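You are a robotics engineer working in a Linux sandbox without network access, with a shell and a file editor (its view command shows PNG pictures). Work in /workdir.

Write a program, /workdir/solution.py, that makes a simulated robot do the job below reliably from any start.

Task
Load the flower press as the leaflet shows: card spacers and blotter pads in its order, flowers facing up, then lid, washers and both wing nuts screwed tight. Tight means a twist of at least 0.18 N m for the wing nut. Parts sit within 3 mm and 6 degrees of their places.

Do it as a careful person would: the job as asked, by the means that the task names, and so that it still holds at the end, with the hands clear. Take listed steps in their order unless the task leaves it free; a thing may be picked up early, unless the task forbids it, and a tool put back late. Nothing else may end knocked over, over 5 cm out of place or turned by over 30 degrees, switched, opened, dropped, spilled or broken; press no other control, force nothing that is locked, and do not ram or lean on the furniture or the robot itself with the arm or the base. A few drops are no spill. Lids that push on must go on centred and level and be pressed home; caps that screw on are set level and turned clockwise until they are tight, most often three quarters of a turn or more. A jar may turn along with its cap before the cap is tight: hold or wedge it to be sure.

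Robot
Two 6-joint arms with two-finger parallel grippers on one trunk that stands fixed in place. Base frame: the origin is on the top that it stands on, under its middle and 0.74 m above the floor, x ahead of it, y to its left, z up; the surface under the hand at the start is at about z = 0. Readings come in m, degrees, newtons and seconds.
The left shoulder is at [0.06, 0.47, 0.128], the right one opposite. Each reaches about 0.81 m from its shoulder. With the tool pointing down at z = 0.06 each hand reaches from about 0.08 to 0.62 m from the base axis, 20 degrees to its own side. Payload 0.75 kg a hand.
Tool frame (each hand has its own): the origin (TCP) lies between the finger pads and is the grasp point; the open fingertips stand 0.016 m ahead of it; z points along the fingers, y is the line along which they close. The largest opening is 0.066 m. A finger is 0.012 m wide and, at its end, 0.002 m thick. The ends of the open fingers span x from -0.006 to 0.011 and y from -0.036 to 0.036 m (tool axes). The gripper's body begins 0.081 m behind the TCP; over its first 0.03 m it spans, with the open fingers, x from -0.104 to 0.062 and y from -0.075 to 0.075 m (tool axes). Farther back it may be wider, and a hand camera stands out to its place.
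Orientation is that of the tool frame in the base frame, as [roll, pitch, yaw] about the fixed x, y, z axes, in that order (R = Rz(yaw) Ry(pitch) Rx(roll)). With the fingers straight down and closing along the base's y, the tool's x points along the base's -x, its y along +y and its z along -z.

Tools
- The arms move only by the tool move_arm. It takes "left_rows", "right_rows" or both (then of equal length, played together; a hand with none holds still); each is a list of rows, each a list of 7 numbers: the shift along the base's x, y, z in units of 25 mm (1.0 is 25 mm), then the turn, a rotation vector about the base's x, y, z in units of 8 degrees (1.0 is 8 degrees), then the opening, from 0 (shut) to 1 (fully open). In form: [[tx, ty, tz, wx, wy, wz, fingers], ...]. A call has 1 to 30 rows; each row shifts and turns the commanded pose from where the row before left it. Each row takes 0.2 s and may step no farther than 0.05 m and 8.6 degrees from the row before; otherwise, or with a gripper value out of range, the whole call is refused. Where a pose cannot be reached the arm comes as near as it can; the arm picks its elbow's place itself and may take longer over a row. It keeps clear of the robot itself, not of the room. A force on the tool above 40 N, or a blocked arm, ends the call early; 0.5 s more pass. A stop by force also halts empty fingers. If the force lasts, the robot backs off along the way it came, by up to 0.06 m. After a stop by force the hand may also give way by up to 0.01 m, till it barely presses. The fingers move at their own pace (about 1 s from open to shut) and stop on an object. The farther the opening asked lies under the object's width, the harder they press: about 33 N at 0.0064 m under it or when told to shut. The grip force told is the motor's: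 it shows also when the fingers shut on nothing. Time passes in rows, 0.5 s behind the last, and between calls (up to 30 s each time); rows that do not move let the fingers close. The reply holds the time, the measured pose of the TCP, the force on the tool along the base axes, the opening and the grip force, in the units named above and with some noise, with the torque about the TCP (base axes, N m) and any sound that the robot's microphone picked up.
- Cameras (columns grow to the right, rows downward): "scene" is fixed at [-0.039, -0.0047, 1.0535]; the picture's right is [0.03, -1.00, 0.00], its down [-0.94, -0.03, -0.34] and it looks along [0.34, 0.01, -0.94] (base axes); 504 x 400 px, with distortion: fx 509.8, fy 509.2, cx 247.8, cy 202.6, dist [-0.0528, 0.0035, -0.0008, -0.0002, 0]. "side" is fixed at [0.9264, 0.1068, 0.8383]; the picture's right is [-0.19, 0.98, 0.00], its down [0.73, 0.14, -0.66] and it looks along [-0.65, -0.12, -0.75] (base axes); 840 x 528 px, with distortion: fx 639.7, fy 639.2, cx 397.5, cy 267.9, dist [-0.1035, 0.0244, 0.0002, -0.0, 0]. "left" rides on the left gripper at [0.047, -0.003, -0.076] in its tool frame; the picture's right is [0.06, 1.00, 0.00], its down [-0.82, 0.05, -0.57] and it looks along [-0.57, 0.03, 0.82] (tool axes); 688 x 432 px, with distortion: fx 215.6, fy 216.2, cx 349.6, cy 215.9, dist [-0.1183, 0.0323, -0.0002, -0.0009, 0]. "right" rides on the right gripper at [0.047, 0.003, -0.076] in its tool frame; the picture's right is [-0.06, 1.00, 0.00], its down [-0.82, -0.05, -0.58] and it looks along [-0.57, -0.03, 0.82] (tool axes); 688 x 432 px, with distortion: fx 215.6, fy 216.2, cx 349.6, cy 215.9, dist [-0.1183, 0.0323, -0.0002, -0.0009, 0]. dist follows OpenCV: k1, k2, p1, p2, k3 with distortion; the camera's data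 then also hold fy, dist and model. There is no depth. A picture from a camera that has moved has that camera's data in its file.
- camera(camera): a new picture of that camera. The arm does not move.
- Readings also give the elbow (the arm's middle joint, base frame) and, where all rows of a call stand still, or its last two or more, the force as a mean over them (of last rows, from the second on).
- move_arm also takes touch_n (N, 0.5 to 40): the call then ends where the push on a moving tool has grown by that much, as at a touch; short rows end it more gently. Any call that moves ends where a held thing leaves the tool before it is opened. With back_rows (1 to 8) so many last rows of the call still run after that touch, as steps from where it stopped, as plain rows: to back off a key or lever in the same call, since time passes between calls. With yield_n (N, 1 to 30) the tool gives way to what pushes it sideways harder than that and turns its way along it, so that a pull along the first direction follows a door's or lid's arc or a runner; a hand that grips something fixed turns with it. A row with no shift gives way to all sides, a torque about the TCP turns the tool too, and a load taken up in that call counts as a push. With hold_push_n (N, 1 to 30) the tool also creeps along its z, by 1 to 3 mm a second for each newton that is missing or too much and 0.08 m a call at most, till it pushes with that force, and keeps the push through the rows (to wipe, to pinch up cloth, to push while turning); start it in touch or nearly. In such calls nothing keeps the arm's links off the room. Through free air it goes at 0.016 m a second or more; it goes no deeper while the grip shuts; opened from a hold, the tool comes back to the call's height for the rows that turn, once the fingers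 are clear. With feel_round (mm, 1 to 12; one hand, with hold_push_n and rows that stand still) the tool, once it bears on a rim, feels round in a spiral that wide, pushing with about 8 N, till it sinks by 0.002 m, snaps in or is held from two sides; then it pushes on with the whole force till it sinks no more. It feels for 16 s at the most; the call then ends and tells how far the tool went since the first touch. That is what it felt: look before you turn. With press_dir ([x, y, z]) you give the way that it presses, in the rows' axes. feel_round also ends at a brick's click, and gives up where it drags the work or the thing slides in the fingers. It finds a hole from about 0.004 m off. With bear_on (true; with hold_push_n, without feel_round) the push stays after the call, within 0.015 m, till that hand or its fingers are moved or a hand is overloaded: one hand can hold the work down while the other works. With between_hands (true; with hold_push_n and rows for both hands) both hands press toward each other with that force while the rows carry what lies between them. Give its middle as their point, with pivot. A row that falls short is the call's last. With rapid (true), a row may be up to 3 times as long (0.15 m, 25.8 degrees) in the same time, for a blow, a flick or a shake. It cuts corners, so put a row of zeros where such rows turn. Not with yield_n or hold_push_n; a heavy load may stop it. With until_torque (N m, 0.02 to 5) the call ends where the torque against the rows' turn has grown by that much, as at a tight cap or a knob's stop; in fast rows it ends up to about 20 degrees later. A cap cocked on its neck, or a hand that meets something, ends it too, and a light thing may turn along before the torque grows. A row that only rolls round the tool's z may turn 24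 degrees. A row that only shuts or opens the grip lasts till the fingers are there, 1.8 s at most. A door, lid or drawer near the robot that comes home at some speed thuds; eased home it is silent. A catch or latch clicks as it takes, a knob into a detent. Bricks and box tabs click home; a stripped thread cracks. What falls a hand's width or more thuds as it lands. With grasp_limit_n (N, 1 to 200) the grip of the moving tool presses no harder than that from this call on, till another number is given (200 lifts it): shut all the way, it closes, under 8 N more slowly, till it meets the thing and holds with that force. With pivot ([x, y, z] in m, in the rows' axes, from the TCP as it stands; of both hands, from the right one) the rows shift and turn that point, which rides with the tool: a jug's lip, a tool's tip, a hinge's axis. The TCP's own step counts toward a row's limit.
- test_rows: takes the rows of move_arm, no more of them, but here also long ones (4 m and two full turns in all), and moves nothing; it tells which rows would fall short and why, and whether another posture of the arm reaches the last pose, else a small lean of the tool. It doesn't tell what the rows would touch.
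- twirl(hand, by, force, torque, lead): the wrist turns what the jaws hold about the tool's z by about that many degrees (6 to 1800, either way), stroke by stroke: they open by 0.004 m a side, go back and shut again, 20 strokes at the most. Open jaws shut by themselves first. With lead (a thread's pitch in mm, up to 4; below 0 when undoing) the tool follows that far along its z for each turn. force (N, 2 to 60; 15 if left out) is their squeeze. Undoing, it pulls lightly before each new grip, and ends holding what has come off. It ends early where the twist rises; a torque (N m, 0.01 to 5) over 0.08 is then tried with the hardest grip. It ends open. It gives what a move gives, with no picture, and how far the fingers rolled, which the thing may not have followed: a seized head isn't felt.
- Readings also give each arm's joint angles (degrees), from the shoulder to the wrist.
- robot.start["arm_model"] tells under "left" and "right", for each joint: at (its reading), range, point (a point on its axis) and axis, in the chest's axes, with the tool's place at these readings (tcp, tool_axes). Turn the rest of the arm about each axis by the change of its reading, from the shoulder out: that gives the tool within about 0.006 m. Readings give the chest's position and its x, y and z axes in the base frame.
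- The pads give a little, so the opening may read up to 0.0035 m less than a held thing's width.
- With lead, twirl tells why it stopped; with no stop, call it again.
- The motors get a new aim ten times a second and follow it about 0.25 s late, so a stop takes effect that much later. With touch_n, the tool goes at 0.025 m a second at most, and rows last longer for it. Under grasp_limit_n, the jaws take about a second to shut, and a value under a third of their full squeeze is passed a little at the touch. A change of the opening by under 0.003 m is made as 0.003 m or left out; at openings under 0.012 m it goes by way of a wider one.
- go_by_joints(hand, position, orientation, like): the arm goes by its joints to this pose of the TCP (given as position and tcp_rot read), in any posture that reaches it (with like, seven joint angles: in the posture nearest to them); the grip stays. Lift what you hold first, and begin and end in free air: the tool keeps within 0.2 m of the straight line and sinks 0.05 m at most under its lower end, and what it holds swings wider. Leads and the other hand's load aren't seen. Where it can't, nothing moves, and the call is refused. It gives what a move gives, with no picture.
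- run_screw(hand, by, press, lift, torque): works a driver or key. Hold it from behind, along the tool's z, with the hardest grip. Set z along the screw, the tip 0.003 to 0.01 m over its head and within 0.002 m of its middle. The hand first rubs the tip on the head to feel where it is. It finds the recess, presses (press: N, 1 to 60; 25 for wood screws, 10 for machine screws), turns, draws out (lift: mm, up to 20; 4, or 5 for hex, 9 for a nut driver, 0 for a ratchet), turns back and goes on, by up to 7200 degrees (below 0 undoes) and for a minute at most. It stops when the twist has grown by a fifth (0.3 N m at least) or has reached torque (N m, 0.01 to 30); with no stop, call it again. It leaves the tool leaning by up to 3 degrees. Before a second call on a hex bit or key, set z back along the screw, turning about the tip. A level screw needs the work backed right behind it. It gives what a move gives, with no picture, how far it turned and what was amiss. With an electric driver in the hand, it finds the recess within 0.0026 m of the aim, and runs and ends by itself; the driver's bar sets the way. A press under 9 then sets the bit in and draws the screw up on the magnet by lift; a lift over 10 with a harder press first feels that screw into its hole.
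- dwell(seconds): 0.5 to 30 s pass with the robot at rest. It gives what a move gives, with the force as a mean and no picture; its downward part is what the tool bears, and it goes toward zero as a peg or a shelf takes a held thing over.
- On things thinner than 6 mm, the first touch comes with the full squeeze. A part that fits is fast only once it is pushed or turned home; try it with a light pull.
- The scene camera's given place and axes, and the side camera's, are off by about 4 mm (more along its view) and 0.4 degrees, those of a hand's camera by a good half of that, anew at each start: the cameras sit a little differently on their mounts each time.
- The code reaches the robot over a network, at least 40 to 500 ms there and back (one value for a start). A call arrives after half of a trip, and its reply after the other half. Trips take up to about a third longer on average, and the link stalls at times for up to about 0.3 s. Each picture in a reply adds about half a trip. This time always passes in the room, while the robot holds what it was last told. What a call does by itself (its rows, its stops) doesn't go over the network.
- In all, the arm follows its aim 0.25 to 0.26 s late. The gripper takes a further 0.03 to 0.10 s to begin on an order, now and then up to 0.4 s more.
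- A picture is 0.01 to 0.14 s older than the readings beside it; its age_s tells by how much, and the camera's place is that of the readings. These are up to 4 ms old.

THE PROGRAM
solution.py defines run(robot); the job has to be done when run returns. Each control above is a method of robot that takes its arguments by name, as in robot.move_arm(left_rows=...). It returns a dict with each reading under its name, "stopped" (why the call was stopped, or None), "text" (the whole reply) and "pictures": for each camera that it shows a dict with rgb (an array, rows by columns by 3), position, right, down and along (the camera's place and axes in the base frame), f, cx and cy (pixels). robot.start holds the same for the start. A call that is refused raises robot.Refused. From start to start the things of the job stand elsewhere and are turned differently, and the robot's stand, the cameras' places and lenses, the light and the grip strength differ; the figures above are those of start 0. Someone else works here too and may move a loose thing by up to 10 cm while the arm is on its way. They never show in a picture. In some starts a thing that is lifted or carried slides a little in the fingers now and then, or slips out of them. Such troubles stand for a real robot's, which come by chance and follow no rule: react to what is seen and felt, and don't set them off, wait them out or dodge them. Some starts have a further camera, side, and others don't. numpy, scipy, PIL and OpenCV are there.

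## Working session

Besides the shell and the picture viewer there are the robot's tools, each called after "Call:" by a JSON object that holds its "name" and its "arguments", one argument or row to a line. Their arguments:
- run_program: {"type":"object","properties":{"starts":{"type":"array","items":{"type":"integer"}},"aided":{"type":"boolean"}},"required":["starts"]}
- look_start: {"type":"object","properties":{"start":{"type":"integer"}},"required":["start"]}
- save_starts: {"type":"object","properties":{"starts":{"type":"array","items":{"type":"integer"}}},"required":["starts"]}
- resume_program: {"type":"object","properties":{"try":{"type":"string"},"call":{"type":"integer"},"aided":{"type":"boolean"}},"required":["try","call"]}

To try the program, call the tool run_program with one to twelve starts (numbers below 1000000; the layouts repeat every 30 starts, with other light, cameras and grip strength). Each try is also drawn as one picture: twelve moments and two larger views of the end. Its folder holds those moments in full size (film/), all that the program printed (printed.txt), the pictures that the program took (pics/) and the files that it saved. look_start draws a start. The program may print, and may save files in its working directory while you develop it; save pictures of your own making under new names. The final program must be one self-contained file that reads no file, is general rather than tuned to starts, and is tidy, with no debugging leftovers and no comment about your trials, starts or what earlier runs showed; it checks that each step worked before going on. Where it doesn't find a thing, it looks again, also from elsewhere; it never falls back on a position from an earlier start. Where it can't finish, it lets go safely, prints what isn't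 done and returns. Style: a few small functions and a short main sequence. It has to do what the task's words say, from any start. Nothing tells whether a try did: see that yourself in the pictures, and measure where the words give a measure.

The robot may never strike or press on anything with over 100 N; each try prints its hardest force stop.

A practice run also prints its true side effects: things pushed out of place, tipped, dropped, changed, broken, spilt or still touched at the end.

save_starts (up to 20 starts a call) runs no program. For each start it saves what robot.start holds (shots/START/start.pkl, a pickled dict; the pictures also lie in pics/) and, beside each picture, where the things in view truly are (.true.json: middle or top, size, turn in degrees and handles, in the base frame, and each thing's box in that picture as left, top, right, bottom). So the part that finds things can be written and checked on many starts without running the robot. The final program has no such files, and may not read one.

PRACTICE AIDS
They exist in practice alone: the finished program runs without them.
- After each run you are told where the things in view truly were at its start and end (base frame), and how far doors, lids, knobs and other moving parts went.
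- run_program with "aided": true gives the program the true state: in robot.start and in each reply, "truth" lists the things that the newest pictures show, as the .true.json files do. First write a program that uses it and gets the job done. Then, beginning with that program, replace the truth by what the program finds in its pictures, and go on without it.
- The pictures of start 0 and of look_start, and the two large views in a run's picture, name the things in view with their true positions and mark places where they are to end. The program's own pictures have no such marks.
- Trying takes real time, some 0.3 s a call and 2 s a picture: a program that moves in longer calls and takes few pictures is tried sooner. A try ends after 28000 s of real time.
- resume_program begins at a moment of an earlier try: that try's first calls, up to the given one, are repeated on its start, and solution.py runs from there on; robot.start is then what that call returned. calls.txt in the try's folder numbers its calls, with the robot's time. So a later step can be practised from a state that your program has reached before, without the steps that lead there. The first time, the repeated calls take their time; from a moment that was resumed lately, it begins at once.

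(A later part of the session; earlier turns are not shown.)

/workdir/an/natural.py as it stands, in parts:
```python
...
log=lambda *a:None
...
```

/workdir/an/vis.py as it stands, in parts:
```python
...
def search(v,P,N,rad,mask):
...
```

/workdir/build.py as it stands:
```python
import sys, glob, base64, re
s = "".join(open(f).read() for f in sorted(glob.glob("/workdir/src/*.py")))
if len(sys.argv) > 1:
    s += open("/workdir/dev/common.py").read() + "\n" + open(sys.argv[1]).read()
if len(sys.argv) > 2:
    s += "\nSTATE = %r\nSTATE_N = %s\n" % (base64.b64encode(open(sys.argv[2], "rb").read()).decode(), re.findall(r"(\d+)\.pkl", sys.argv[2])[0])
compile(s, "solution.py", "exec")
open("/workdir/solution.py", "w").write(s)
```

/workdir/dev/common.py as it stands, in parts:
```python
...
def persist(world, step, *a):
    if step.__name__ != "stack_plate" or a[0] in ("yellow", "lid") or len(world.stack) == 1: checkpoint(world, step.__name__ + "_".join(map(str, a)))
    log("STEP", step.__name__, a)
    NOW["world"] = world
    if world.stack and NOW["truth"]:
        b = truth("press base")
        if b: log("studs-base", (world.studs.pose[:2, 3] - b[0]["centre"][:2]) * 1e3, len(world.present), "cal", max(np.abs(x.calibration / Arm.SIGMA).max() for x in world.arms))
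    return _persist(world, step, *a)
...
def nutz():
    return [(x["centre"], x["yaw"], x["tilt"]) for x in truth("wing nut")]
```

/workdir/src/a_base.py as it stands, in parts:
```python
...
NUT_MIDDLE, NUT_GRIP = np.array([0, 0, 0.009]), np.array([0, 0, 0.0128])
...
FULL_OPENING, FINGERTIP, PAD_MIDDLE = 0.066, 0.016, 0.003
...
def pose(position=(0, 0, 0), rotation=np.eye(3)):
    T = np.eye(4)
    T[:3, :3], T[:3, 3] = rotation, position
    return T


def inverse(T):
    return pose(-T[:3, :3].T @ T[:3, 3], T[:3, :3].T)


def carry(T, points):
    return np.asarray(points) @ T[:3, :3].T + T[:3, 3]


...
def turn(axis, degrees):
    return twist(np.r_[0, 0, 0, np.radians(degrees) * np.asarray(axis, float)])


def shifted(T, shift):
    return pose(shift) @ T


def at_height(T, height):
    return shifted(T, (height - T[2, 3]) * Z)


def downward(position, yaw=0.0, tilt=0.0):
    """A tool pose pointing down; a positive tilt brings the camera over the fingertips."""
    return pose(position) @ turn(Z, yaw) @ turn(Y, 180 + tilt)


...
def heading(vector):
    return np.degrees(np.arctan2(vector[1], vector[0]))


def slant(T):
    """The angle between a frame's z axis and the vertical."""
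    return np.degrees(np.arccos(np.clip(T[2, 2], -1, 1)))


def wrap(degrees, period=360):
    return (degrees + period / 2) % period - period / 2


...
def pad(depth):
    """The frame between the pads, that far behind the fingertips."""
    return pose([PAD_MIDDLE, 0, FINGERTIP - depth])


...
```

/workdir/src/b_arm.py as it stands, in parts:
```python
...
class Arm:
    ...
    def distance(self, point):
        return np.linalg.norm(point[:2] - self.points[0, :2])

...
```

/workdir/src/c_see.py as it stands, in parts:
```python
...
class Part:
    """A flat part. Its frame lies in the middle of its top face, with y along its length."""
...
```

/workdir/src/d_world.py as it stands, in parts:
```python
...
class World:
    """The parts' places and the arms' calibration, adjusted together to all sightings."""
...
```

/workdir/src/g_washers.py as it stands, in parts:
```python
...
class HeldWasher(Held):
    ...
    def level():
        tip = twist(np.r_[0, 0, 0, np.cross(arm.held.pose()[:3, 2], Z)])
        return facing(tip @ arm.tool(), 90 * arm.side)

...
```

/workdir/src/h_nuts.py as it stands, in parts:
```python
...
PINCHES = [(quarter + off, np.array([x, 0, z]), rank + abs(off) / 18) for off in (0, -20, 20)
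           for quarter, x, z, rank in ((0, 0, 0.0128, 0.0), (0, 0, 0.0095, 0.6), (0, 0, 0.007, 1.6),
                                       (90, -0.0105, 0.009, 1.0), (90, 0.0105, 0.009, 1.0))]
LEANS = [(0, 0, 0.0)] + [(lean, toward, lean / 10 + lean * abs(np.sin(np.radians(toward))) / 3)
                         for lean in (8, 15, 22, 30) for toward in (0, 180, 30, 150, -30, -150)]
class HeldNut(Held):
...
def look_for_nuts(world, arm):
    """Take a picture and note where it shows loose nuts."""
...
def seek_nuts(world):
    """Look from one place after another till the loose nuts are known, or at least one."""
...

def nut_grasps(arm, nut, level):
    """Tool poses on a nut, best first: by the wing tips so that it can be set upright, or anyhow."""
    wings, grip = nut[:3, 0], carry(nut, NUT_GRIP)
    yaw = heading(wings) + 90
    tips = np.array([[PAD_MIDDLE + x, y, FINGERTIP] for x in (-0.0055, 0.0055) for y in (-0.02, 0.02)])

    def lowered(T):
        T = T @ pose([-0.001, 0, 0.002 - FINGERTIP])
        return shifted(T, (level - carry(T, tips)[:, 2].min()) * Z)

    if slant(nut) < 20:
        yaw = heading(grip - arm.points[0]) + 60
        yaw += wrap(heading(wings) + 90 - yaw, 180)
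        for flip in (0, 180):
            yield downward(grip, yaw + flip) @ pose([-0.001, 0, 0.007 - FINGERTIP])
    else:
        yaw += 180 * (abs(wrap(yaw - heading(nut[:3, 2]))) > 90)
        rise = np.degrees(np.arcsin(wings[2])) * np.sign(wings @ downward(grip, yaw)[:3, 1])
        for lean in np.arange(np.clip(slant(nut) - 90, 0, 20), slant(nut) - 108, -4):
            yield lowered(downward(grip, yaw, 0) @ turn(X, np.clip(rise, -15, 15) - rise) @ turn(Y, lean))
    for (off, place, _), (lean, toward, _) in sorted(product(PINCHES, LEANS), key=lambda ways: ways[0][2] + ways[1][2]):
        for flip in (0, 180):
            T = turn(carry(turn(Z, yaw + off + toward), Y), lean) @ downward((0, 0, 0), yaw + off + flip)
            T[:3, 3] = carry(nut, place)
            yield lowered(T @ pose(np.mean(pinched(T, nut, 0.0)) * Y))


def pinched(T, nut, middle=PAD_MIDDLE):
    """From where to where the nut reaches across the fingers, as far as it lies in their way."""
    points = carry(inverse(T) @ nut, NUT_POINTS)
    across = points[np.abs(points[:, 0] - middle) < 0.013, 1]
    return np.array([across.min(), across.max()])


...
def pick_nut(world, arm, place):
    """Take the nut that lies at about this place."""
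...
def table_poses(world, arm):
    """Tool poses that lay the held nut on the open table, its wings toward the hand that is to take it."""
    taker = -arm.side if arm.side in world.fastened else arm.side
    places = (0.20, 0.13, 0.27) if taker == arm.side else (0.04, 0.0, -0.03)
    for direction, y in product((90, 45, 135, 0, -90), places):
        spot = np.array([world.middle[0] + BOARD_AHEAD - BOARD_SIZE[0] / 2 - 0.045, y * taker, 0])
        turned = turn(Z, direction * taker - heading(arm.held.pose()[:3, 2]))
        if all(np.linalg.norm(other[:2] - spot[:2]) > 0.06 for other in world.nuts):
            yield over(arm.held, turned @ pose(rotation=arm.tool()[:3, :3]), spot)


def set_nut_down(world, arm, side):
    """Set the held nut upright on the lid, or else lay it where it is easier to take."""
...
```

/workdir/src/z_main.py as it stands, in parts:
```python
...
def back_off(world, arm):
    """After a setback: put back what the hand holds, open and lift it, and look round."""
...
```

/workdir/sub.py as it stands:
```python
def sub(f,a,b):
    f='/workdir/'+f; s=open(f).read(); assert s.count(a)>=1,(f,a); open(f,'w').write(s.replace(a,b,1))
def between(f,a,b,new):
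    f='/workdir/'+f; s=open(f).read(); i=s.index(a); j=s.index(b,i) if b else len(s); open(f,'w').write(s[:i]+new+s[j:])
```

```bash
cd /workdir; python3 - <<'E'
from sub import *
sub('src/h_nuts.py','''((0, 0, 0.0128, 0.0), (0, 0, 0.0095, 0.6), (0, 0, 0.007, 1.6),''','''((0, 0, 0.012, 0.0), (0, 0, 0.009, 0.6), (0, 0, 0.007, 1.6),''')
sub('src/h_nuts.py','''            yield lowered(T @ pose(np.mean(pinched(T, nut, 0.0)) * Y))''','''            T = lowered(T @ pose((0.001 - PAD_MIDDLE) * X))
            yield lowered(T @ pose([0.001, pinched(T, nut).mean(), FINGERTIP - 0.002]))''')
between('src/h_nuts.py','def nut_grasps(','def pinched(','''def on_level(T, level):
    """The tool, raised or lowered till its open fingertips touch this level."""
    tips = [[PAD_MIDDLE + x, y, FINGERTIP] for x in (-0.0055, 0.0055) for y in (-0.02, 0.02)]
    return shifted(T, (level - carry(T, tips)[:, 2].min()) * Z)


def nut_grasps(arm, nut, level):
    """Tool poses on a nut, best first: by the wing tips so that it can be set upright, or anyhow."""
    wings, grip = nut[:3, 0], carry(nut, NUT_GRIP)
    yaw = heading(wings) + 90
    if slant(nut) < 20:
        yaw = heading(grip - arm.points[0]) + 60
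        yaw += wrap(heading(wings) + 90 - yaw, 180)
        for flip in (0, 180):
            yield downward(grip, yaw + flip) @ pose([-0.001, 0, 0.007 - FINGERTIP])
    else:
        yaw += 180 * (abs(wrap(yaw - heading(nut[:3, 2]))) > 90)
        rise = np.degrees(np.arcsin(wings[2])) * np.sign(wings @ downward(grip, yaw)[:3, 1])
        for lean in np.arange(np.clip(slant(nut) - 90, 0, 20), slant(nut) - 108, -4):
            T = downward(grip, yaw) @ turn(X, np.clip(rise, -15, 15) - rise) @ turn(Y, lean)
            yield on_level(T @ pose([-0.001, 0, 0.002 - FINGERTIP]), level)
    for (off, place, _), (lean, toward, _) in sorted(product(PINCHES, LEANS), key=lambda ways: ways[0][2] + ways[1][2]):
        for flip in (0, 180):
            T = turn(carry(turn(Z, yaw + off + toward), Y), lean) @ downward((0, 0, 0), yaw + off + flip)
            T = shifted(T, carry(nut, place)) @ inverse(pad(0.002))
            yield on_level(T @ pose(pinched(T, nut).mean() * Y), level)


''')
sub('src/h_nuts.py','def pinched(T, nut, middle=PAD_MIDDLE):','def pinched(T, nut):')
sub('src/h_nuts.py','points[:, 0] - middle)','points[:, 0] - PAD_MIDDLE)')
sub('src/h_nuts.py','places = (0.20, 0.13, 0.27) if','places = (0.12, 0.19, 0.05, 0.26) if')
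E
cat > dev/t_pinch.py <<'E'
def main(robot):
    global nut_grasps, lid_poses
    world = World(robot)
    persist(world, find_press)
    world.stack.append(Part("lid", at_height(world.studs.pose, 0.071), 0.071))
    lid_poses = lambda *a: []
    usual = nut_grasps
    def wing_only(arm, nut, level):
        return (T for T in usual(arm, nut, level) if abs(T[:3, 1] @ nut[:3, 0]) < 0.5)
    seek_nuts(world)
    for place in sorted(world.nuts, key=lambda p: p[2])[:1 if robot.start.get("one") else 2]:
        arm = min(world.arms, key=lambda a: a.distance(place))
        for trial in range(2):
            nut_grasps = wing_only if trial else usual
            try:
                log("TRIAL", trial, place * 1e3)
                pick_nut(world, arm, place)
                set_nut_down(world, arm, arm.side)
                place = world.nuts[-1]
                look_for_nuts(world, arm)
                log("RESULT", place * 1e3, nutz())
            except (Failed, robot.Refused) as trouble:
                log("SETBACK", trouble)
                back_off(world, arm)
                log("RESULT", place * 1e3, nutz())
                break
E
python3 build.py dev/t_pinch.py; python3 an/natural.py 2 4 5 6 7 9 10 15 17 21 25 26
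```

```text
2 [ 60. -31.] 96.0 115 0.0 r: -0/15/-0,12 -0/15/0,10 -0/15/-0,10 0.3s
2 [ -19. -350.] -121.0 98 -15.0 r: 70/22/10,11 17/30/-1,12 17/30/-1,12 5.3s
4 [ 108. -162.] -170.0 115 0.0 r: 0/12/0,11 0/12/0,11 0/12/0,11 0.1s
4 [-24.  44.] 42.0 98 -15.0 l: -90/0/-9,10 -90/0/-9,10 -90/0/-9,10 r: -90/0/-9,10 -90/0/-9,10 -90/0/-9,10 0.3s
5 [34. 11.] 111.0 115 0.0 r: 0/0/0,10 0/0/0,10 0/8/0,12 0.1s
5 [ -12. -158.] 14.0 82 26.0 r: -90/0/-11,8 -90/0/-11,8 -90/0/-11,8 0.2s
6 [  35. -106.] 80.0 115 0.0 r: 0/0/-0,13 0/0/-0,13 0/0/-0,13 0.1s
6 [-10.  -6.] 90.0 115 0.0 r: -0/0/0,10 -0/8/-0,10 -0/15/-0,10 0.2s
7 [-15. 248.] -5.0 85 -25.0 l: -90/0/-6,8 -90/0/-6,8 -90/0/-6,8 0.2s
7 [ -20. -255.] -76.0 98 -15.0 r: -0/8/1,11 -0/8/1,11 -0/8/1,11 0.1s
9 [-17. -66.] 145.0 91 0.0 r: -90/0/10,9 -90/0/10,9 -90/0/10,9 0.2s
9 [  36. -101.] 140.0 115 0.0 r: 0/8/0,11 0/8/0,11 0/0/0,13 0.1s
10 [  7. -77.] 51.0 115 0.0 r: -0/12/0,11 -0/12/0,11 -0/12/0,11 0.1s
10 [ -25. -345.] 130.0 98 -15.0 r: -20/22/1,12 -20/22/2,10 -20/22/2,10 5.7s
15 [ -6. -81.] 33.0 74 36.0 r: -0/19/-1,10 -0/19/-1,10 -0/19/-1,10 0.1s
15 [-53. 160.] 138.0 98 -15.0 l: 0/8/1,11 0/8/1,11 0/8/1,11 0.1s
17 [-28. 106.] -172.0 98 -15.0 l: -90/8/-9,9 -90/8/-9,9 -90/8/-9,9 r: -90/15/-9,9 -90/15/-9,9 -90/22/10,9 2.3s
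17 [ -42. -173.] -138.0 98 -15.0 r: -0/0/1,11 -0/0/1,11 -0/0/1,11 0.2s
21 [-7. 58.] 153.0 78 -29.0 l: -70/0/11,7 -70/0/11,7 -70/0/11,7 0.4s
21 [ 65. 170.] 76.0 115 0.0 l: -0/20/0,11 -0/20/0,11 -0/20/0,11 0.1s
25 [44. 26.] 155.0 115 0.0 l: -90/0/11,9 -90/0/11,9 -90/8/11,9 0.2s
25 [ -14. -104.] 140.0 84 -25.0 r: -90/8/11,9 -70/8/10,7 -70/8/10,7 0.8s
26 [ 14. 154.] 159.0 115 0.0 l: 0/20/-0,11 0/20/-0,11 0/20/-0,11 0.1s
26 [ -18. -253.] 1.0 115 0.0 r: 90/8/-10,9 90/8/-10,9 90/8/-10,9 0.4s
```

Call:
{"name": "run_program", "arguments": {
  "starts": [6,4,21,25,15,7,26,2],
  "aided": true
}}

```text
start 6: the program ran to its end; ended at 268 s after 151 calls; force stops 0; side effects: none; picture: runs/025_start6/film.png
truly, at the start (base frame, m): card spacer middle [0.342, 0.235, 0.022], turned -90.0 degrees; blotter pad middle [0.419, -0.345, 0.022], turned -90.0 degrees; card spacer middle [0.265, -0.345, 0.022], turned -90.0 degrees; blotter pad middle [0.265, 0.235, 0.022], turned -90.0 degrees; card spacer middle [0.496, 0.235, 0.022], turned -90.0 degrees; blotter pad middle [0.42, -0.055, 0.022], turned -90.0 degrees; card spacer middle [0.342, -0.345, 0.022], turned -90.0 degrees; blotter pad middle [0.419, 0.235, 0.022], turned -90.0 degrees; card spacer middle [0.496, -0.345, 0.022], turned -90.0 degrees; press lid middle [0.498, -0.055, 0.025], turned -90.0 degrees; nylon washer middle [0.41, 0.092, 0.022], turned -90.0 degrees; nylon washer middle [0.41, -0.202, 0.022], turned -90.0 degrees; wing nut middle [0.26, -0.161, 0.017], turned 80.0 degrees; wing nut middle [0.215, -0.061, 0.005], turned 90.0 degrees; press base middle [0.33, -0.055, 0.049], turned -90.0 degrees; flower press board middle [0.38, -0.055, 0.01], turned -90.0 degrees
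truly, at the end (base frame, m): card spacer middle [0.342, 0.235, 0.022], turned -90.0 degrees; blotter pad middle [0.419, -0.345, 0.022], turned -90.0 degrees; card spacer middle [0.265, -0.345, 0.022], turned -90.0 degrees; blotter pad middle [0.265, 0.235, 0.022], turned -90.0 degrees; card spacer middle [0.496, 0.235, 0.022], turned -90.0 degrees; blotter pad middle [0.42, -0.055, 0.022], turned -90.0 degrees; card spacer middle [0.342, -0.345, 0.022], turned -90.0 degrees; blotter pad middle [0.419, 0.235, 0.022], turned -90.0 degrees; card spacer middle [0.496, -0.345, 0.022], turned -90.0 degrees; press lid middle [0.498, -0.055, 0.025], turned -90.0 degrees; nylon washer middle [0.41, 0.092, 0.022], turned -90.0 degrees; nylon washer middle [0.41, -0.202, 0.022], turned -90.0 degrees; wing nut middle [0.183, -0.187, 0.006], turned -6.0 degrees; wing nut middle [0.181, -0.13, 0.006], turned -16.0 degrees; press base middle [0.33, -0.055, 0.049], turned -90.0 degrees; flower press board middle [0.38, -0.055, 0.01], turned -90.0 degrees

start 4: the program ran to its end; ended at 243 s after 127 calls; force stops 0; side effects: none; picture: runs/025_start4/film.png
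truly, at the start (base frame, m): card spacer middle [0.342, 0.235, 0.022], turned -90.0 degrees; blotter pad middle [0.419, -0.345, 0.022], turned -90.0 degrees; card spacer middle [0.265, -0.345, 0.022], turned -90.0 degrees; blotter pad middle [0.265, 0.235, 0.022], turned -90.0 degrees; card spacer middle [0.496, 0.235, 0.022], turned -90.0 degrees; blotter pad middle [0.42, -0.055, 0.022], turned -90.0 degrees; card spacer middle [0.342, -0.345, 0.022], turned -90.0 degrees; blotter pad middle [0.419, 0.235, 0.022], turned -90.0 degrees; card spacer middle [0.496, -0.345, 0.022], turned -90.0 degrees; press lid middle [0.498, -0.055, 0.025], turned -90.0 degrees; nylon washer middle [0.41, 0.092, 0.022], turned -90.0 degrees; nylon washer middle [0.41, -0.202, 0.022], turned -90.0 degrees; wing nut middle [0.333, -0.217, 0.017], turned -170.0 degrees; wing nut middle [0.201, -0.011, 0.006], turned 42.0 degrees; press base middle [0.33, -0.055, 0.049], turned -90.0 degrees; flower press board middle [0.38, -0.055, 0.01], turned -90.0 degrees
truly, at the end (base frame, m): card spacer middle [0.342, 0.235, 0.022], turned -90.0 degrees; blotter pad middle [0.419, -0.345, 0.022], turned -90.0 degrees; card spacer middle [0.265, -0.345, 0.022], turned -90.0 degrees; blotter pad middle [0.265, 0.235, 0.022], turned -90.0 degrees; card spacer middle [0.496, 0.235, 0.022], turned -90.0 degrees; blotter pad middle [0.42, -0.055, 0.022], turned -90.0 degrees; card spacer middle [0.342, -0.345, 0.022], turned -90.0 degrees; blotter pad middle [0.419, 0.235, 0.022], turned -90.0 degrees; card spacer middle [0.496, -0.345, 0.022], turned -90.0 degrees; press lid middle [0.498, -0.055, 0.025], turned -90.0 degrees; nylon washer middle [0.41, 0.092, 0.022], turned -90.0 degrees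; nylon washer middle [0.41, -0.202, 0.022], turned -90.0 degrees; wing nut middle [0.18, -0.118, 0.008], turned -152.0 degrees; wing nut middle [0.162, -0.132, 0.006], turned -128.0 degrees; press base middle [0.33, -0.055, 0.049], turned -90.0 degrees; flower press board middle [0.38, -0.055, 0.01], turned -90.0 degrees

start 21: the program ran to its end; ended at 301 s after 137 calls; force stops 0; side effects: none; picture: runs/025_start21/film.png
truly, at the start (base frame, m): card spacer middle [0.342, 0.285, 0.022], turned -90.0 degrees; blotter pad middle [0.419, -0.295, 0.022], turned -90.0 degrees; card spacer middle [0.265, -0.295, 0.022], turned -90.0 degrees; blotter pad middle [0.265, 0.285, 0.022], turned -90.0 degrees; card spacer middle [0.496, 0.285, 0.022], turned -90.0 degrees; blotter pad middle [0.42, -0.005, 0.022], turned -90.0 degrees; card spacer middle [0.342, -0.295, 0.022], turned -90.0 degrees; blotter pad middle [0.419, 0.285, 0.022], turned -90.0 degrees; card spacer middle [0.496, -0.295, 0.022], turned -90.0 degrees; press lid middle [0.498, -0.005, 0.025], turned -90.0 degrees; nylon washer middle [0.41, 0.142, 0.022], turned -90.0 degrees; nylon washer middle [0.41, -0.152, 0.022], turned -90.0 degrees; wing nut middle [0.218, 0.053, 0.009], turned 153.0 degrees; wing nut middle [0.29, 0.165, 0.017], turned 76.0 degrees; press base middle [0.33, -0.005, 0.049], turned -90.0 degrees; flower press board middle [0.38, -0.005, 0.01], turned -90.0 degrees
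truly, at the end (base frame, m): card spacer middle [0.342, 0.285, 0.022], turned -90.0 degrees; blotter pad middle [0.419, -0.295, 0.022], turned -90.0 degrees; card spacer middle [0.265, -0.295, 0.022], turned -90.0 degrees; blotter pad middle [0.265, 0.285, 0.022], turned -90.0 degrees; card spacer middle [0.496, 0.285, 0.022], turned -90.0 degrees; blotter pad middle [0.42, -0.005, 0.022], turned -90.0 degrees; card spacer middle [0.342, -0.295, 0.022], turned -90.0 degrees; blotter pad middle [0.419, 0.285, 0.022], turned -90.0 degrees; card spacer middle [0.496, -0.295, 0.022], turned -90.0 degrees; press lid middle [0.498, -0.005, 0.025], turned -90.0 degrees; nylon washer middle [0.41, 0.142, 0.022], turned -90.0 degrees; nylon washer middle [0.41, -0.152, 0.022], turned -90.0 degrees; wing nut middle [0.219, 0.052, 0.01], turned 146.0 degrees; wing nut middle [0.182, 0.133, 0.005], turned 117.0 degrees; press base middle [0.33, -0.005, 0.049], turned -90.0 degrees; flower press board middle [0.38, -0.005, 0.01], turned -90.0 degrees

start 25: the program ran to its end; ended at 232 s after 126 calls; force stops 0; side effects: none; picture: runs/025_start25/film.png
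truly, at the start (base frame, m): card spacer middle [0.292, 0.335, 0.022], turned -90.0 degrees; blotter pad middle [0.369, -0.245, 0.022], turned -90.0 degrees; card spacer middle [0.215, -0.245, 0.022], turned -90.0 degrees; blotter pad middle [0.215, 0.335, 0.022], turned -90.0 degrees; card spacer middle [0.446, 0.335, 0.022], turned -90.0 degrees; blotter pad middle [0.37, 0.045, 0.022], turned -90.0 degrees; card spacer middle [0.292, -0.245, 0.022], turned -90.0 degrees; blotter pad middle [0.369, 0.335, 0.022], turned -90.0 degrees; card spacer middle [0.446, -0.245, 0.022], turned -90.0 degrees; press lid middle [0.448, 0.045, 0.025], turned -90.0 degrees; nylon washer middle [0.36, 0.192, 0.022], turned -90.0 degrees; nylon washer middle [0.36, -0.102, 0.022], turned -90.0 degrees; wing nut middle [0.219, 0.071, 0.017], turned 155.0 degrees; wing nut middle [0.161, -0.059, 0.008], turned 140.0 degrees; press base middle [0.28, 0.045, 0.049], turned -90.0 degrees; flower press board middle [0.33, 0.045, 0.01], turned -90.0 degrees
truly, at the end (base frame, m): card spacer middle [0.292, 0.335, 0.022], turned -90.0 degrees; blotter pad middle [0.369, -0.245, 0.022], turned -90.0 degrees; card spacer middle [0.215, -0.245, 0.022], turned -90.0 degrees; blotter pad middle [0.215, 0.335, 0.022], turned -90.0 degrees; card spacer middle [0.446, 0.335, 0.022], turned -90.0 degrees; blotter pad middle [0.37, 0.045, 0.022], turned -90.0 degrees; card spacer middle [0.292, -0.245, 0.022], turned -90.0 degrees; blotter pad middle [0.369, 0.335, 0.022], turned -90.0 degrees; card spacer middle [0.446, -0.245, 0.022], turned -90.0 degrees; press lid middle [0.448, 0.045, 0.025], turned -90.0 degrees; nylon washer middle [0.36, 0.192, 0.022], turned -90.0 degrees; nylon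 washer middle [0.36, -0.102, 0.022], turned -90.0 degrees; wing nut middle [0.164, 0.26, 0.013], turned 3.0 degrees; wing nut middle [0.162, -0.048, 0.006], turned -139.0 degrees; press base middle [0.28, 0.045, 0.049], turned -90.0 degrees; flower press board middle [0.33, 0.045, 0.01], turned -90.0 degrees

start 15: the program ran to its end; ended at 289 s after 160 calls; force stops 0; side effects: none; picture: runs/025_start15/film.png
truly, at the start (base frame, m): card spacer middle [0.342, 0.235, 0.022], turned -90.0 degrees; blotter pad middle [0.419, -0.345, 0.022], turned -90.0 degrees; card spacer middle [0.265, -0.345, 0.022], turned -90.0 degrees; blotter pad middle [0.265, 0.235, 0.022], turned -90.0 degrees; card spacer middle [0.496, 0.235, 0.022], turned -90.0 degrees; blotter pad middle [0.42, -0.055, 0.022], turned -90.0 degrees; card spacer middle [0.342, -0.345, 0.022], turned -90.0 degrees; blotter pad middle [0.419, 0.235, 0.022], turned -90.0 degrees; card spacer middle [0.496, -0.345, 0.022], turned -90.0 degrees; press lid middle [0.498, -0.055, 0.025], turned -90.0 degrees; nylon washer middle [0.41, 0.092, 0.022], turned -90.0 degrees; nylon washer middle [0.41, -0.202, 0.022], turned -90.0 degrees; wing nut middle [0.219, -0.136, 0.01], turned 33.0 degrees; wing nut middle [0.172, 0.105, 0.006], turned 138.0 degrees; press base middle [0.33, -0.055, 0.049], turned -90.0 degrees; flower press board middle [0.38, -0.055, 0.01], turned -90.0 degrees
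truly, at the end (base frame, m): card spacer middle [0.342, 0.235, 0.022], turned -90.0 degrees; blotter pad middle [0.419, -0.345, 0.022], turned -90.0 degrees; card spacer middle [0.265, -0.345, 0.022], turned -90.0 degrees; blotter pad middle [0.265, 0.235, 0.022], turned -90.0 degrees; card spacer middle [0.496, 0.235, 0.022], turned -90.0 degrees; blotter pad middle [0.42, -0.055, 0.022], turned -90.0 degrees; card spacer middle [0.342, -0.345, 0.022], turned -90.0 degrees; blotter pad middle [0.419, 0.235, 0.022], turned -90.0 degrees; card spacer middle [0.496, -0.345, 0.022], turned -90.0 degrees; press lid middle [0.498, -0.055, 0.025], turned -90.0 degrees; nylon washer middle [0.41, 0.092, 0.022], turned -90.0 degrees; nylon washer middle [0.41, -0.202, 0.022], turned -90.0 degrees; wing nut middle [0.18, -0.121, 0.006], turned -1.0 degrees; wing nut middle [0.173, 0.136, 0.006], turned 8.0 degrees; press base middle [0.33, -0.055, 0.049], turned -90.0 degrees; flower press board middle [0.38, -0.055, 0.01], turned -90.0 degrees

start 7: the program ran to its end; ended at 266 s after 139 calls; force stops 0; side effects: none; picture: runs/025_start7/film.png
truly, at the start (base frame, m): card spacer middle [0.342, 0.335, 0.022], turned -90.0 degrees; blotter pad middle [0.419, -0.245, 0.022], turned -90.0 degrees; card spacer middle [0.265, -0.245, 0.022], turned -90.0 degrees; blotter pad middle [0.265, 0.335, 0.022], turned -90.0 degrees; card spacer middle [0.496, 0.335, 0.022], turned -90.0 degrees; blotter pad middle [0.42, 0.045, 0.022], turned -90.0 degrees; card spacer middle [0.342, -0.245, 0.022], turned -90.0 degrees; blotter pad middle [0.419, 0.335, 0.022], turned -90.0 degrees; card spacer middle [0.496, -0.245, 0.022], turned -90.0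 degrees; press lid middle [0.498, 0.045, 0.025], turned -90.0 degrees; nylon washer middle [0.41, 0.192, 0.022], turned -90.0 degrees; nylon washer middle [0.41, -0.102, 0.022], turned -90.0 degrees; wing nut middle [0.21, 0.293, 0.008], turned -5.0 degrees; wing nut middle [0.205, -0.21, 0.006], turned -76.0 degrees; press base middle [0.33, 0.045, 0.049], turned -90.0 degrees; flower press board middle [0.38, 0.045, 0.01], turned -90.0 degrees
truly, at the end (base frame, m): card spacer middle [0.342, 0.335, 0.022], turned -90.0 degrees; blotter pad middle [0.419, -0.245, 0.022], turned -90.0 degrees; card spacer middle [0.265, -0.245, 0.022], turned -90.0 degrees; blotter pad middle [0.265, 0.335, 0.022], turned -90.0 degrees; card spacer middle [0.496, 0.335, 0.022], turned -90.0 degrees; blotter pad middle [0.42, 0.045, 0.022], turned -90.0 degrees; card spacer middle [0.342, -0.245, 0.022], turned -90.0 degrees; blotter pad middle [0.419, 0.335, 0.022], turned -90.0 degrees; card spacer middle [0.496, -0.245, 0.022], turned -90.0 degrees; press lid middle [0.498, 0.045, 0.025], turned -90.0 degrees; nylon washer middle [0.41, 0.192, 0.022], turned -90.0 degrees; nylon washer middle [0.41, -0.102, 0.022], turned -90.0 degrees; wing nut middle [0.212, 0.282, 0.006], turned -71.0 degrees; wing nut middle [0.179, -0.123, 0.005], turned -46.0 degrees; press base middle [0.33, 0.045, 0.049], turned -90.0 degrees; flower press board middle [0.38, 0.045, 0.01], turned -90.0 degrees

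start 26: the program ran to its end; ended at 291 s after 165 calls; force stops 0; side effects: none; picture: runs/025_start26/film.png
truly, at the start (base frame, m): card spacer middle [0.342, 0.235, 0.022], turned -90.0 degrees; blotter pad middle [0.419, -0.345, 0.022], turned -90.0 degrees; card spacer middle [0.265, -0.345, 0.022], turned -90.0 degrees; blotter pad middle [0.265, 0.235, 0.022], turned -90.0 degrees; card spacer middle [0.496, 0.235, 0.022], turned -90.0 degrees; blotter pad middle [0.42, -0.055, 0.022], turned -90.0 degrees; card spacer middle [0.342, -0.345, 0.022], turned -90.0 degrees; blotter pad middle [0.419, 0.235, 0.022], turned -90.0 degrees; card spacer middle [0.496, -0.345, 0.022], turned -90.0 degrees; press lid middle [0.498, -0.055, 0.025], turned -90.0 degrees; nylon washer middle [0.41, 0.092, 0.022], turned -90.0 degrees; nylon washer middle [0.41, -0.202, 0.022], turned -90.0 degrees; wing nut middle [0.239, 0.099, 0.017], turned 159.0 degrees; wing nut middle [0.207, -0.308, 0.005], turned 1.0 degrees; press base middle [0.33, -0.055, 0.049], turned -90.0 degrees; flower press board middle [0.38, -0.055, 0.01], turned -90.0 degrees
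truly, at the end (base frame, m): card spacer middle [0.342, 0.235, 0.022], turned -90.0 degrees; blotter pad middle [0.419, -0.345, 0.022], turned -90.0 degrees; card spacer middle [0.265, -0.345, 0.022], turned -90.0 degrees; blotter pad middle [0.265, 0.235, 0.022], turned -90.0 degrees; card spacer middle [0.496, 0.235, 0.022], turned -90.0 degrees; blotter pad middle [0.42, -0.055, 0.022], turned -90.0 degrees; card spacer middle [0.342, -0.345, 0.022], turned -90.0 degrees; blotter pad middle [0.419, 0.235, 0.022], turned -90.0 degrees; card spacer middle [0.496, -0.345, 0.022], turned -90.0 degrees; press lid middle [0.498, -0.055, 0.025], turned -90.0 degrees; nylon washer middle [0.41, 0.092, 0.022], turned -90.0 degrees; nylon washer middle [0.41, -0.202, 0.022], turned -90.0 degrees; wing nut middle [0.182, 0.128, 0.006], turned 89.0 degrees; wing nut middle [0.176, -0.128, 0.005], turned -72.0 degrees; press base middle [0.33, -0.055, 0.049], turned -90.0 degrees; flower press board middle [0.38, -0.055, 0.01], turned -90.0 degrees

start 2: the program ran to its end; ended at 266 s after 143 calls; force stops 0; side effects: none; picture: runs/025_start2/film.png
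truly, at the start (base frame, m): card spacer middle [0.342, 0.235, 0.022], turned -90.0 degrees; blotter pad middle [0.419, -0.345, 0.022], turned -90.0 degrees; card spacer middle [0.265, -0.345, 0.022], turned -90.0 degrees; blotter pad middle [0.265, 0.235, 0.022], turned -90.0 degrees; card spacer middle [0.496, 0.235, 0.022], turned -90.0 degrees; blotter pad middle [0.42, -0.055, 0.022], turned -90.0 degrees; card spacer middle [0.342, -0.345, 0.022], turned -90.0 degrees; blotter pad middle [0.419, 0.235, 0.022], turned -90.0 degrees; card spacer middle [0.496, -0.345, 0.022], turned -90.0 degrees; press lid middle [0.498, -0.055, 0.025], turned -90.0 degrees; nylon washer middle [0.41, 0.092, 0.022], turned -90.0 degrees; nylon washer middle [0.41, -0.202, 0.022], turned -90.0 degrees; wing nut middle [0.285, -0.086, 0.017], turned 96.0 degrees; wing nut middle [0.206, -0.405, 0.006], turned -121.0 degrees; press base middle [0.33, -0.055, 0.049], turned -90.0 degrees; flower press board middle [0.38, -0.055, 0.01], turned -90.0 degrees
truly, at the end (base frame, m): card spacer middle [0.342, 0.235, 0.022], turned -90.0 degrees; blotter pad middle [0.419, -0.345, 0.022], turned -90.0 degrees; card spacer middle [0.265, -0.345, 0.022], turned -90.0 degrees; blotter pad middle [0.265, 0.235, 0.022], turned -90.0 degrees; card spacer middle [0.496, 0.235, 0.022], turned -90.0 degrees; blotter pad middle [0.42, -0.055, 0.022], turned -90.0 degrees; card spacer middle [0.342, -0.345, 0.022], turned -90.0 degrees; blotter pad middle [0.419, 0.235, 0.022], turned -90.0 degrees; card spacer middle [0.496, -0.345, 0.022], turned -90.0 degrees; press lid middle [0.498, -0.055, 0.025], turned -90.0 degrees; nylon washer middle [0.41, 0.092, 0.022], turned -90.0 degrees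; nylon washer middle [0.41, -0.202, 0.022], turned -90.0 degrees; wing nut middle [0.287, -0.087, 0.017], turned 96.0 degrees; wing nut middle [0.18, -0.123, 0.006], turned -69.0 degrees; press base middle [0.33, -0.055, 0.049], turned -90.0 degrees; flower press board middle [0.38, -0.055, 0.01], turned -90.0 degrees
```

```bash
cd /workdir; cat > an/nutlog.py <<'E'
import sys,re,glob
for f in sorted(glob.glob('/workdir/runs/'+sys.argv[1]+'*/log.txt')):
    print('==',f.split('/')[-2]); last='';o='';fit=''
    for l in open(f):
        l=l.strip(); n=l.split(' ')[0]+']'; sq=lambda s:re.sub(r'\s+',' ',re.sub(r'(\.\d)\d+',r'\1',s))
        if '] nut ' in l: last=sq(l.split('] nut ')[1].split(' fit')[0])
        elif 'grasp yaw' in l: o=last+' | '+sq(l.split('] grasp ',1)[1].split(' opening')[0])
        elif 'gripped nut' in l: print('  ',n,o,'| w',l.split()[4],end='')
        elif '] holding' in l: print(' hold',sq(l.split('holding')[1].split(' [(')[0]),end='')
        elif 'set down' in l: print(' ->',sq(l.split('set down')[1].rsplit('[',1)[0]))
        elif '] hover' in l: pass
        elif 'RESULT' in l: print('     ',l.split('[(',1)[-1][:110])
        elif re.search('SETBACK|SOUND|STEP fast|Error',l): print('\n',l[:120])
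E
python3 an/nutlog.py 025 | grep -v '^$'
```

```text
== 025_start15
   [69] [ 217.1 -135.5 10.5] tilt 75.7 axis -64.8 roll 36.4 | yaw -54.0 lean 21.4 | w 0.0329 hold  [15.1 2.2 16.3] tilt 72.7 ->  [ 178.1 -120. 0. ] lean 21.5 nut 77.2 
      [0.187, -0.119, 0.006], 44.0, 98), ([0.172, 0.105, 0.006], 138.0, 98)]
   [97] [ 186.1 -118.1 6.3 ] tilt 96.0 axis -48 roll -13.9 | yaw 43.5 lean 0 | w 0.011 hold  [-9.7 3.2 8.7] tilt 99.4 ->  [ 178.1 -120. 0. ] lean 0.1 nut 99.4 
      [0.18, -0.121, 0.006], -1.0, 98), ([0.172, 0.105, 0.006], 138.0, 98)]
   [124] [169. 105.2 6.1] tilt 96.3 axis 44.9 roll -10.7 | yaw 46.2 lean 6.3 | w 0.0329 hold  [13.2 0.1 10.6] tilt 89.7 ->  [178.1 120. 0. ] lean 6.8 nut 96.6 
      [0.18, -0.121, 0.006], -1.0, 98), ([0.181, 0.121, 0.006], -177.0, 98)]
   [152] [177.8 120.4 6.5] tilt 98.5 axis 91.6 roll -14.6 | yaw -176.1 lean 1.7e-06 | w 0
 [153 282] SETBACK the left hand has lost its hold
      [0.18, -0.121, 0.006], -1.0, 98), ([0.173, 0.136, 0.006], 8.0, 98)]
== 025_start2
   [75] [ 204.6 -403.8 6.0] tilt 98.1 axis 148.8 roll 7.2 | yaw -12.2 lean 8 | w 0.0324 hold  [-7.5 -3.9 8.2] tilt 105.5 ->  [ 178.3 -120. 0. ] lean 7.1 nut 98.7 
      [0.285, -0.086, 0.017], 96.0, 115), ([0.183, -0.122, 0.006], 0.0, 98)]
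   [103] [ 181.0 -121.1 5.9] tilt 97.6 axis -92.8 roll -14.2 | yaw -0.8 lean 0 | w 0.0088 hold  [-4.4 5.6 9.9] tilt 94.1 ->  [ 178.3 -120. 0. ] lean 0.4 nut 94.0 
      [0.285, -0.086, 0.017], 96.0, 115), ([0.18, -0.123, 0.006], -69.0, 98)]
   [131] [283.5 -84.7 16.9] tilt 115.5 axis 6.6 roll -0.0 | yaw 6.6 lean 15 | w 0.0328
 [134 250] SETBACK the right hand has lost its hold
      [0.287, -0.087, 0.017], 96.0, 115), ([0.18, -0.123, 0.006], -69.0, 98)]
== 025_start21
   [64] [289.6 164.0 16.7] tilt 115 axis -14.8 roll -0.0 | yaw -14.8 lean 20 | w 0.0328 hold  [13.0 0.3 12.8] tilt 94.8 ->  [178.9 120. 0. ] lean 20.6 nut 115.5 
      [0.217, 0.053, 0.009], 153.0, 78), ([0.178, 0.119, 0.005], -180.0, 115)]
   [91] [177.6 118.2 5.1] tilt 116 axis 89.6 roll -0.2 | yaw -180.2 lean 0 | w 0.0102 hold  [ 0.4 6.9 11.1] tilt 96.3 ->  [178.9 120. 0. ] lean 0.1 nut 96.4 
      [0.217, 0.053, 0.009], 153.0, 78), ([0.182, 0.133, 0.005], 117.0, 115)]
   [121] [216.5 52.1 9.3] tilt 78.8 axis 69.1 roll -31.1 | yaw 62.3 lean 16.1 | w 0.0322 hold  [14.0 -0.0 15.1 ] tilt 76.7 ->  [178.9 260. 0. ] lean 16.6 nut 78.0 
 [128 282] SETBACK the left hand has lost its hold
      [0.219, 0.052, 0.01], 146.0, 73), ([0.182, 0.133, 0.005], 117.0, 115)]
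== 025_start25
   [60] [162.9 -58.9 8.2] tilt 83.2 axis 53.3 roll -24.8 | yaw -199.8 lean 8 | w 0.0088
 [63 116] SETBACK the right hand has lost its hold
      [0.219, 0.071, 0.017], 155.0, 115), ([0.162, -0.048, 0.006], -139.0, 98)]
   [88] [221.1 71.0 17.3] tilt 117.9 axis 64.9 roll -0.0 | yaw -205 lean 0 | w 0.0106 hold  [16.1 1.6 6.8] tilt 117.8 ->  [131.4 260. 0. ] lean 0.1 nut 117.8 
      [0.13, 0.26, 0.005], -174.0, 115), ([0.162, -0.048, 0.006], -139.0, 98)]
   [118] [131.3 259.9 4.8] tilt 114.2 axis 95.9 roll -0.0 | yaw -174 lean 0 | w 0.0107
 [119 225] SETBACK the left hand has lost its hold
 [124 231] SOUND thud
      [0.164, 0.26, 0.013], 3.0, 52), ([0.162, -0.048, 0.006], -139.0, 98)]
== 025_start26
   [72] [ 204.6 -308.5 5. ] tilt 112.2 axis -90.3 roll 1.2 | yaw -0.8 lean 0 | w 0.0118 hold  [-13.1 5.3 7.6] tilt 118.1 ->  [ 180.4 -120. 0. ] lean 0.4 nut 118.4 
      [0.239, 0.099, 0.017], 159.0, 115), ([0.183, -0.127, 0.006], -34.0, 98)]
   [98] [ 182.9 -126.8 5.9] tilt 97.4 axis -123.3 roll 13.7 | yaw -35.1 lean 0 | w 0.0092 hold  [-3.8 6.1 14.2] tilt 79.6 ->  [ 180.4 -120. 0. ] lean 0.1 nut 79.6 
      [0.239, 0.099, 0.017], 159.0, 115), ([0.176, -0.128, 0.005], -72.0, 115)]
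   [127] [241.0 98.9 17.2] tilt 117.2 axis 68.1 roll -0.0 | yaw 68.2 lean 20 | w 0.0328 hold  [11.6 0.4 11.9 ] tilt 96.8 ->  [180.4 120. 0. ] lean 20.5 nut 117.3 
      [0.179, 0.12, 0.005], -179.0, 115), ([0.176, -0.128, 0.005], -72.0, 115)]
   [153] [180.6 119.7 5.2] tilt 116.4 axis 89.4 roll -0.1 | yaw -180.5 lean 1.7e-06 | w 0.0088 hold  [-0.0 4.2 12.6] tilt 91.2 ->  [180.4 120. 0. ] lean 0.4 nut 91.7 
      [0.182, 0.128, 0.006], 89.0, 98), ([0.176, -0.128, 0.005], -72.0, 115)]
== 025_start4
   [65] [208.8 -9.2 6.4] tilt 96.3 axis -48.8 roll -12.7 | yaw 42.5 lean 0 | w 0.0087 hold  [-3.4 6.2 7.9] tilt 102.9 ->  [ 188.2 -120. 0. ] lean 0.2 nut 102.8 
      [0.333, -0.217, 0.017], -170.0, 115), ([0.174, -0.127, 0.006], -76.0, 98)]
   [90] [ 183.2 -125.6 6.4 ] tilt 95.7 axis -164.3 roll 11.8 | yaw -75.4 lean 0 | w 0.0086
 [93 180] SETBACK the right hand has lost its hold
      [0.333, -0.217, 0.017], -170.0, 115), ([0.162, -0.132, 0.006], -131.0, 98)]
   [116] [ 342.7 -214.7 16.9] tilt 115.8 axis 100.3 roll -0.0 | yaw -259.7 lean 12 | w 0.0328 hold  [14.0 0.1 10.9] tilt 103.4 ->  [188.2 -50. 0. ] lean 12.7 nut 116.1 
 [120 235] SOUND thud
 [120 235] SETBACK stopped in row 24 (right hand): the held thing left the tool
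      [0.18, -0.118, 0.008], -152.0, 87), ([0.162, -0.132, 0.006], -128.0, 98)]
== 025_start6
   [62] [212.8 -62.0 4.7 ] tilt 114.9 axis 0.3 roll 0.0 | yaw 0.2 lean 0 | w 0.0326 hold  [11.9 0.2 10.0] tilt 115.2 ->  [ 176.8 -120. 0. ] lean 0.4 nut 114.8 
      [0.26, -0.161, 0.017], 80.0, 115), ([0.18, -0.119, 0.005], 0.0, 115)]
   [90] [ 176.5 -119.5 5.1] tilt 115.7 axis -89.8 roll -0.1 | yaw 0.1 lean 0 | w 0.009
 [91 174] SETBACK stopped in row 5 (right hand): the held thing left the tool
      [0.26, -0.161, 0.017], 80.0, 115), ([0.181, -0.13, 0.006], -16.0, 98)]
   [111] [ 256.8 -161.8 16.9] tilt 115.4 axis -10.2 roll -0.0 | yaw -10.2 lean 0 | w 0.0326 hold  [14.9 0.2 7.3] tilt 115.4 ->  [176.8 -50. 0. ] lean 0.3 nut 115.4 
      [0.18, -0.048, 0.005], 1.0, 115), ([0.181, -0.13, 0.006], -16.0, 98)]
   [137] [177.2 -49.2 4.7] tilt 113.2 axis -89.1 roll -0.7 | yaw 1.1 lean 0 | w 0.0109 hold  [-11.6 3.0 8.5] tilt 110.9 ->  [ 176.8 -190. 0. ] lean 0.4 nut 110.5 
      [0.183, -0.187, 0.006], -6.0, 98), ([0.181, -0.13, 0.006], -16.0, 98)]
== 025_start7
   [72] [210.4 292.9 8.3] tilt 89.0 axis -95.3 roll 26.3 | yaw -4.8 lean 0 | w 0.0086
 [75 141] SETBACK the left hand has lost its hold
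      [0.212, 0.282, 0.006], -71.0, 98), ([0.205, -0.21, 0.006], -76.0, 98)]
   [99] [ 206.2 -211.2 6.3] tilt 95.6 axis -167.7 roll -9.8 | yaw -166.7 lean 5.6 | w 0.0329 hold  [13.9 0.6 10.1 ] tilt 89.7 ->  [ 180.4 -120. 0. ] lean 6.1 nut 95.9 
      [0.212, 0.282, 0.006], -71.0, 98), ([0.181, -0.119, 0.006], 4.0, 98)]
   [126] [ 181.4 -119.6 6.0] tilt 97.3 axis -88.9 roll -14.6 | yaw 3.0 lean 0 | w 0.0116 hold  [-0.5 7.3 5.9] tilt 105.2 ->  [ 180.4 -120. 0. ] lean 0.4 nut 105 
      [0.212, 0.282, 0.006], -71.0, 98), ([0.179, -0.123, 0.005], -46.0, 115)]
```

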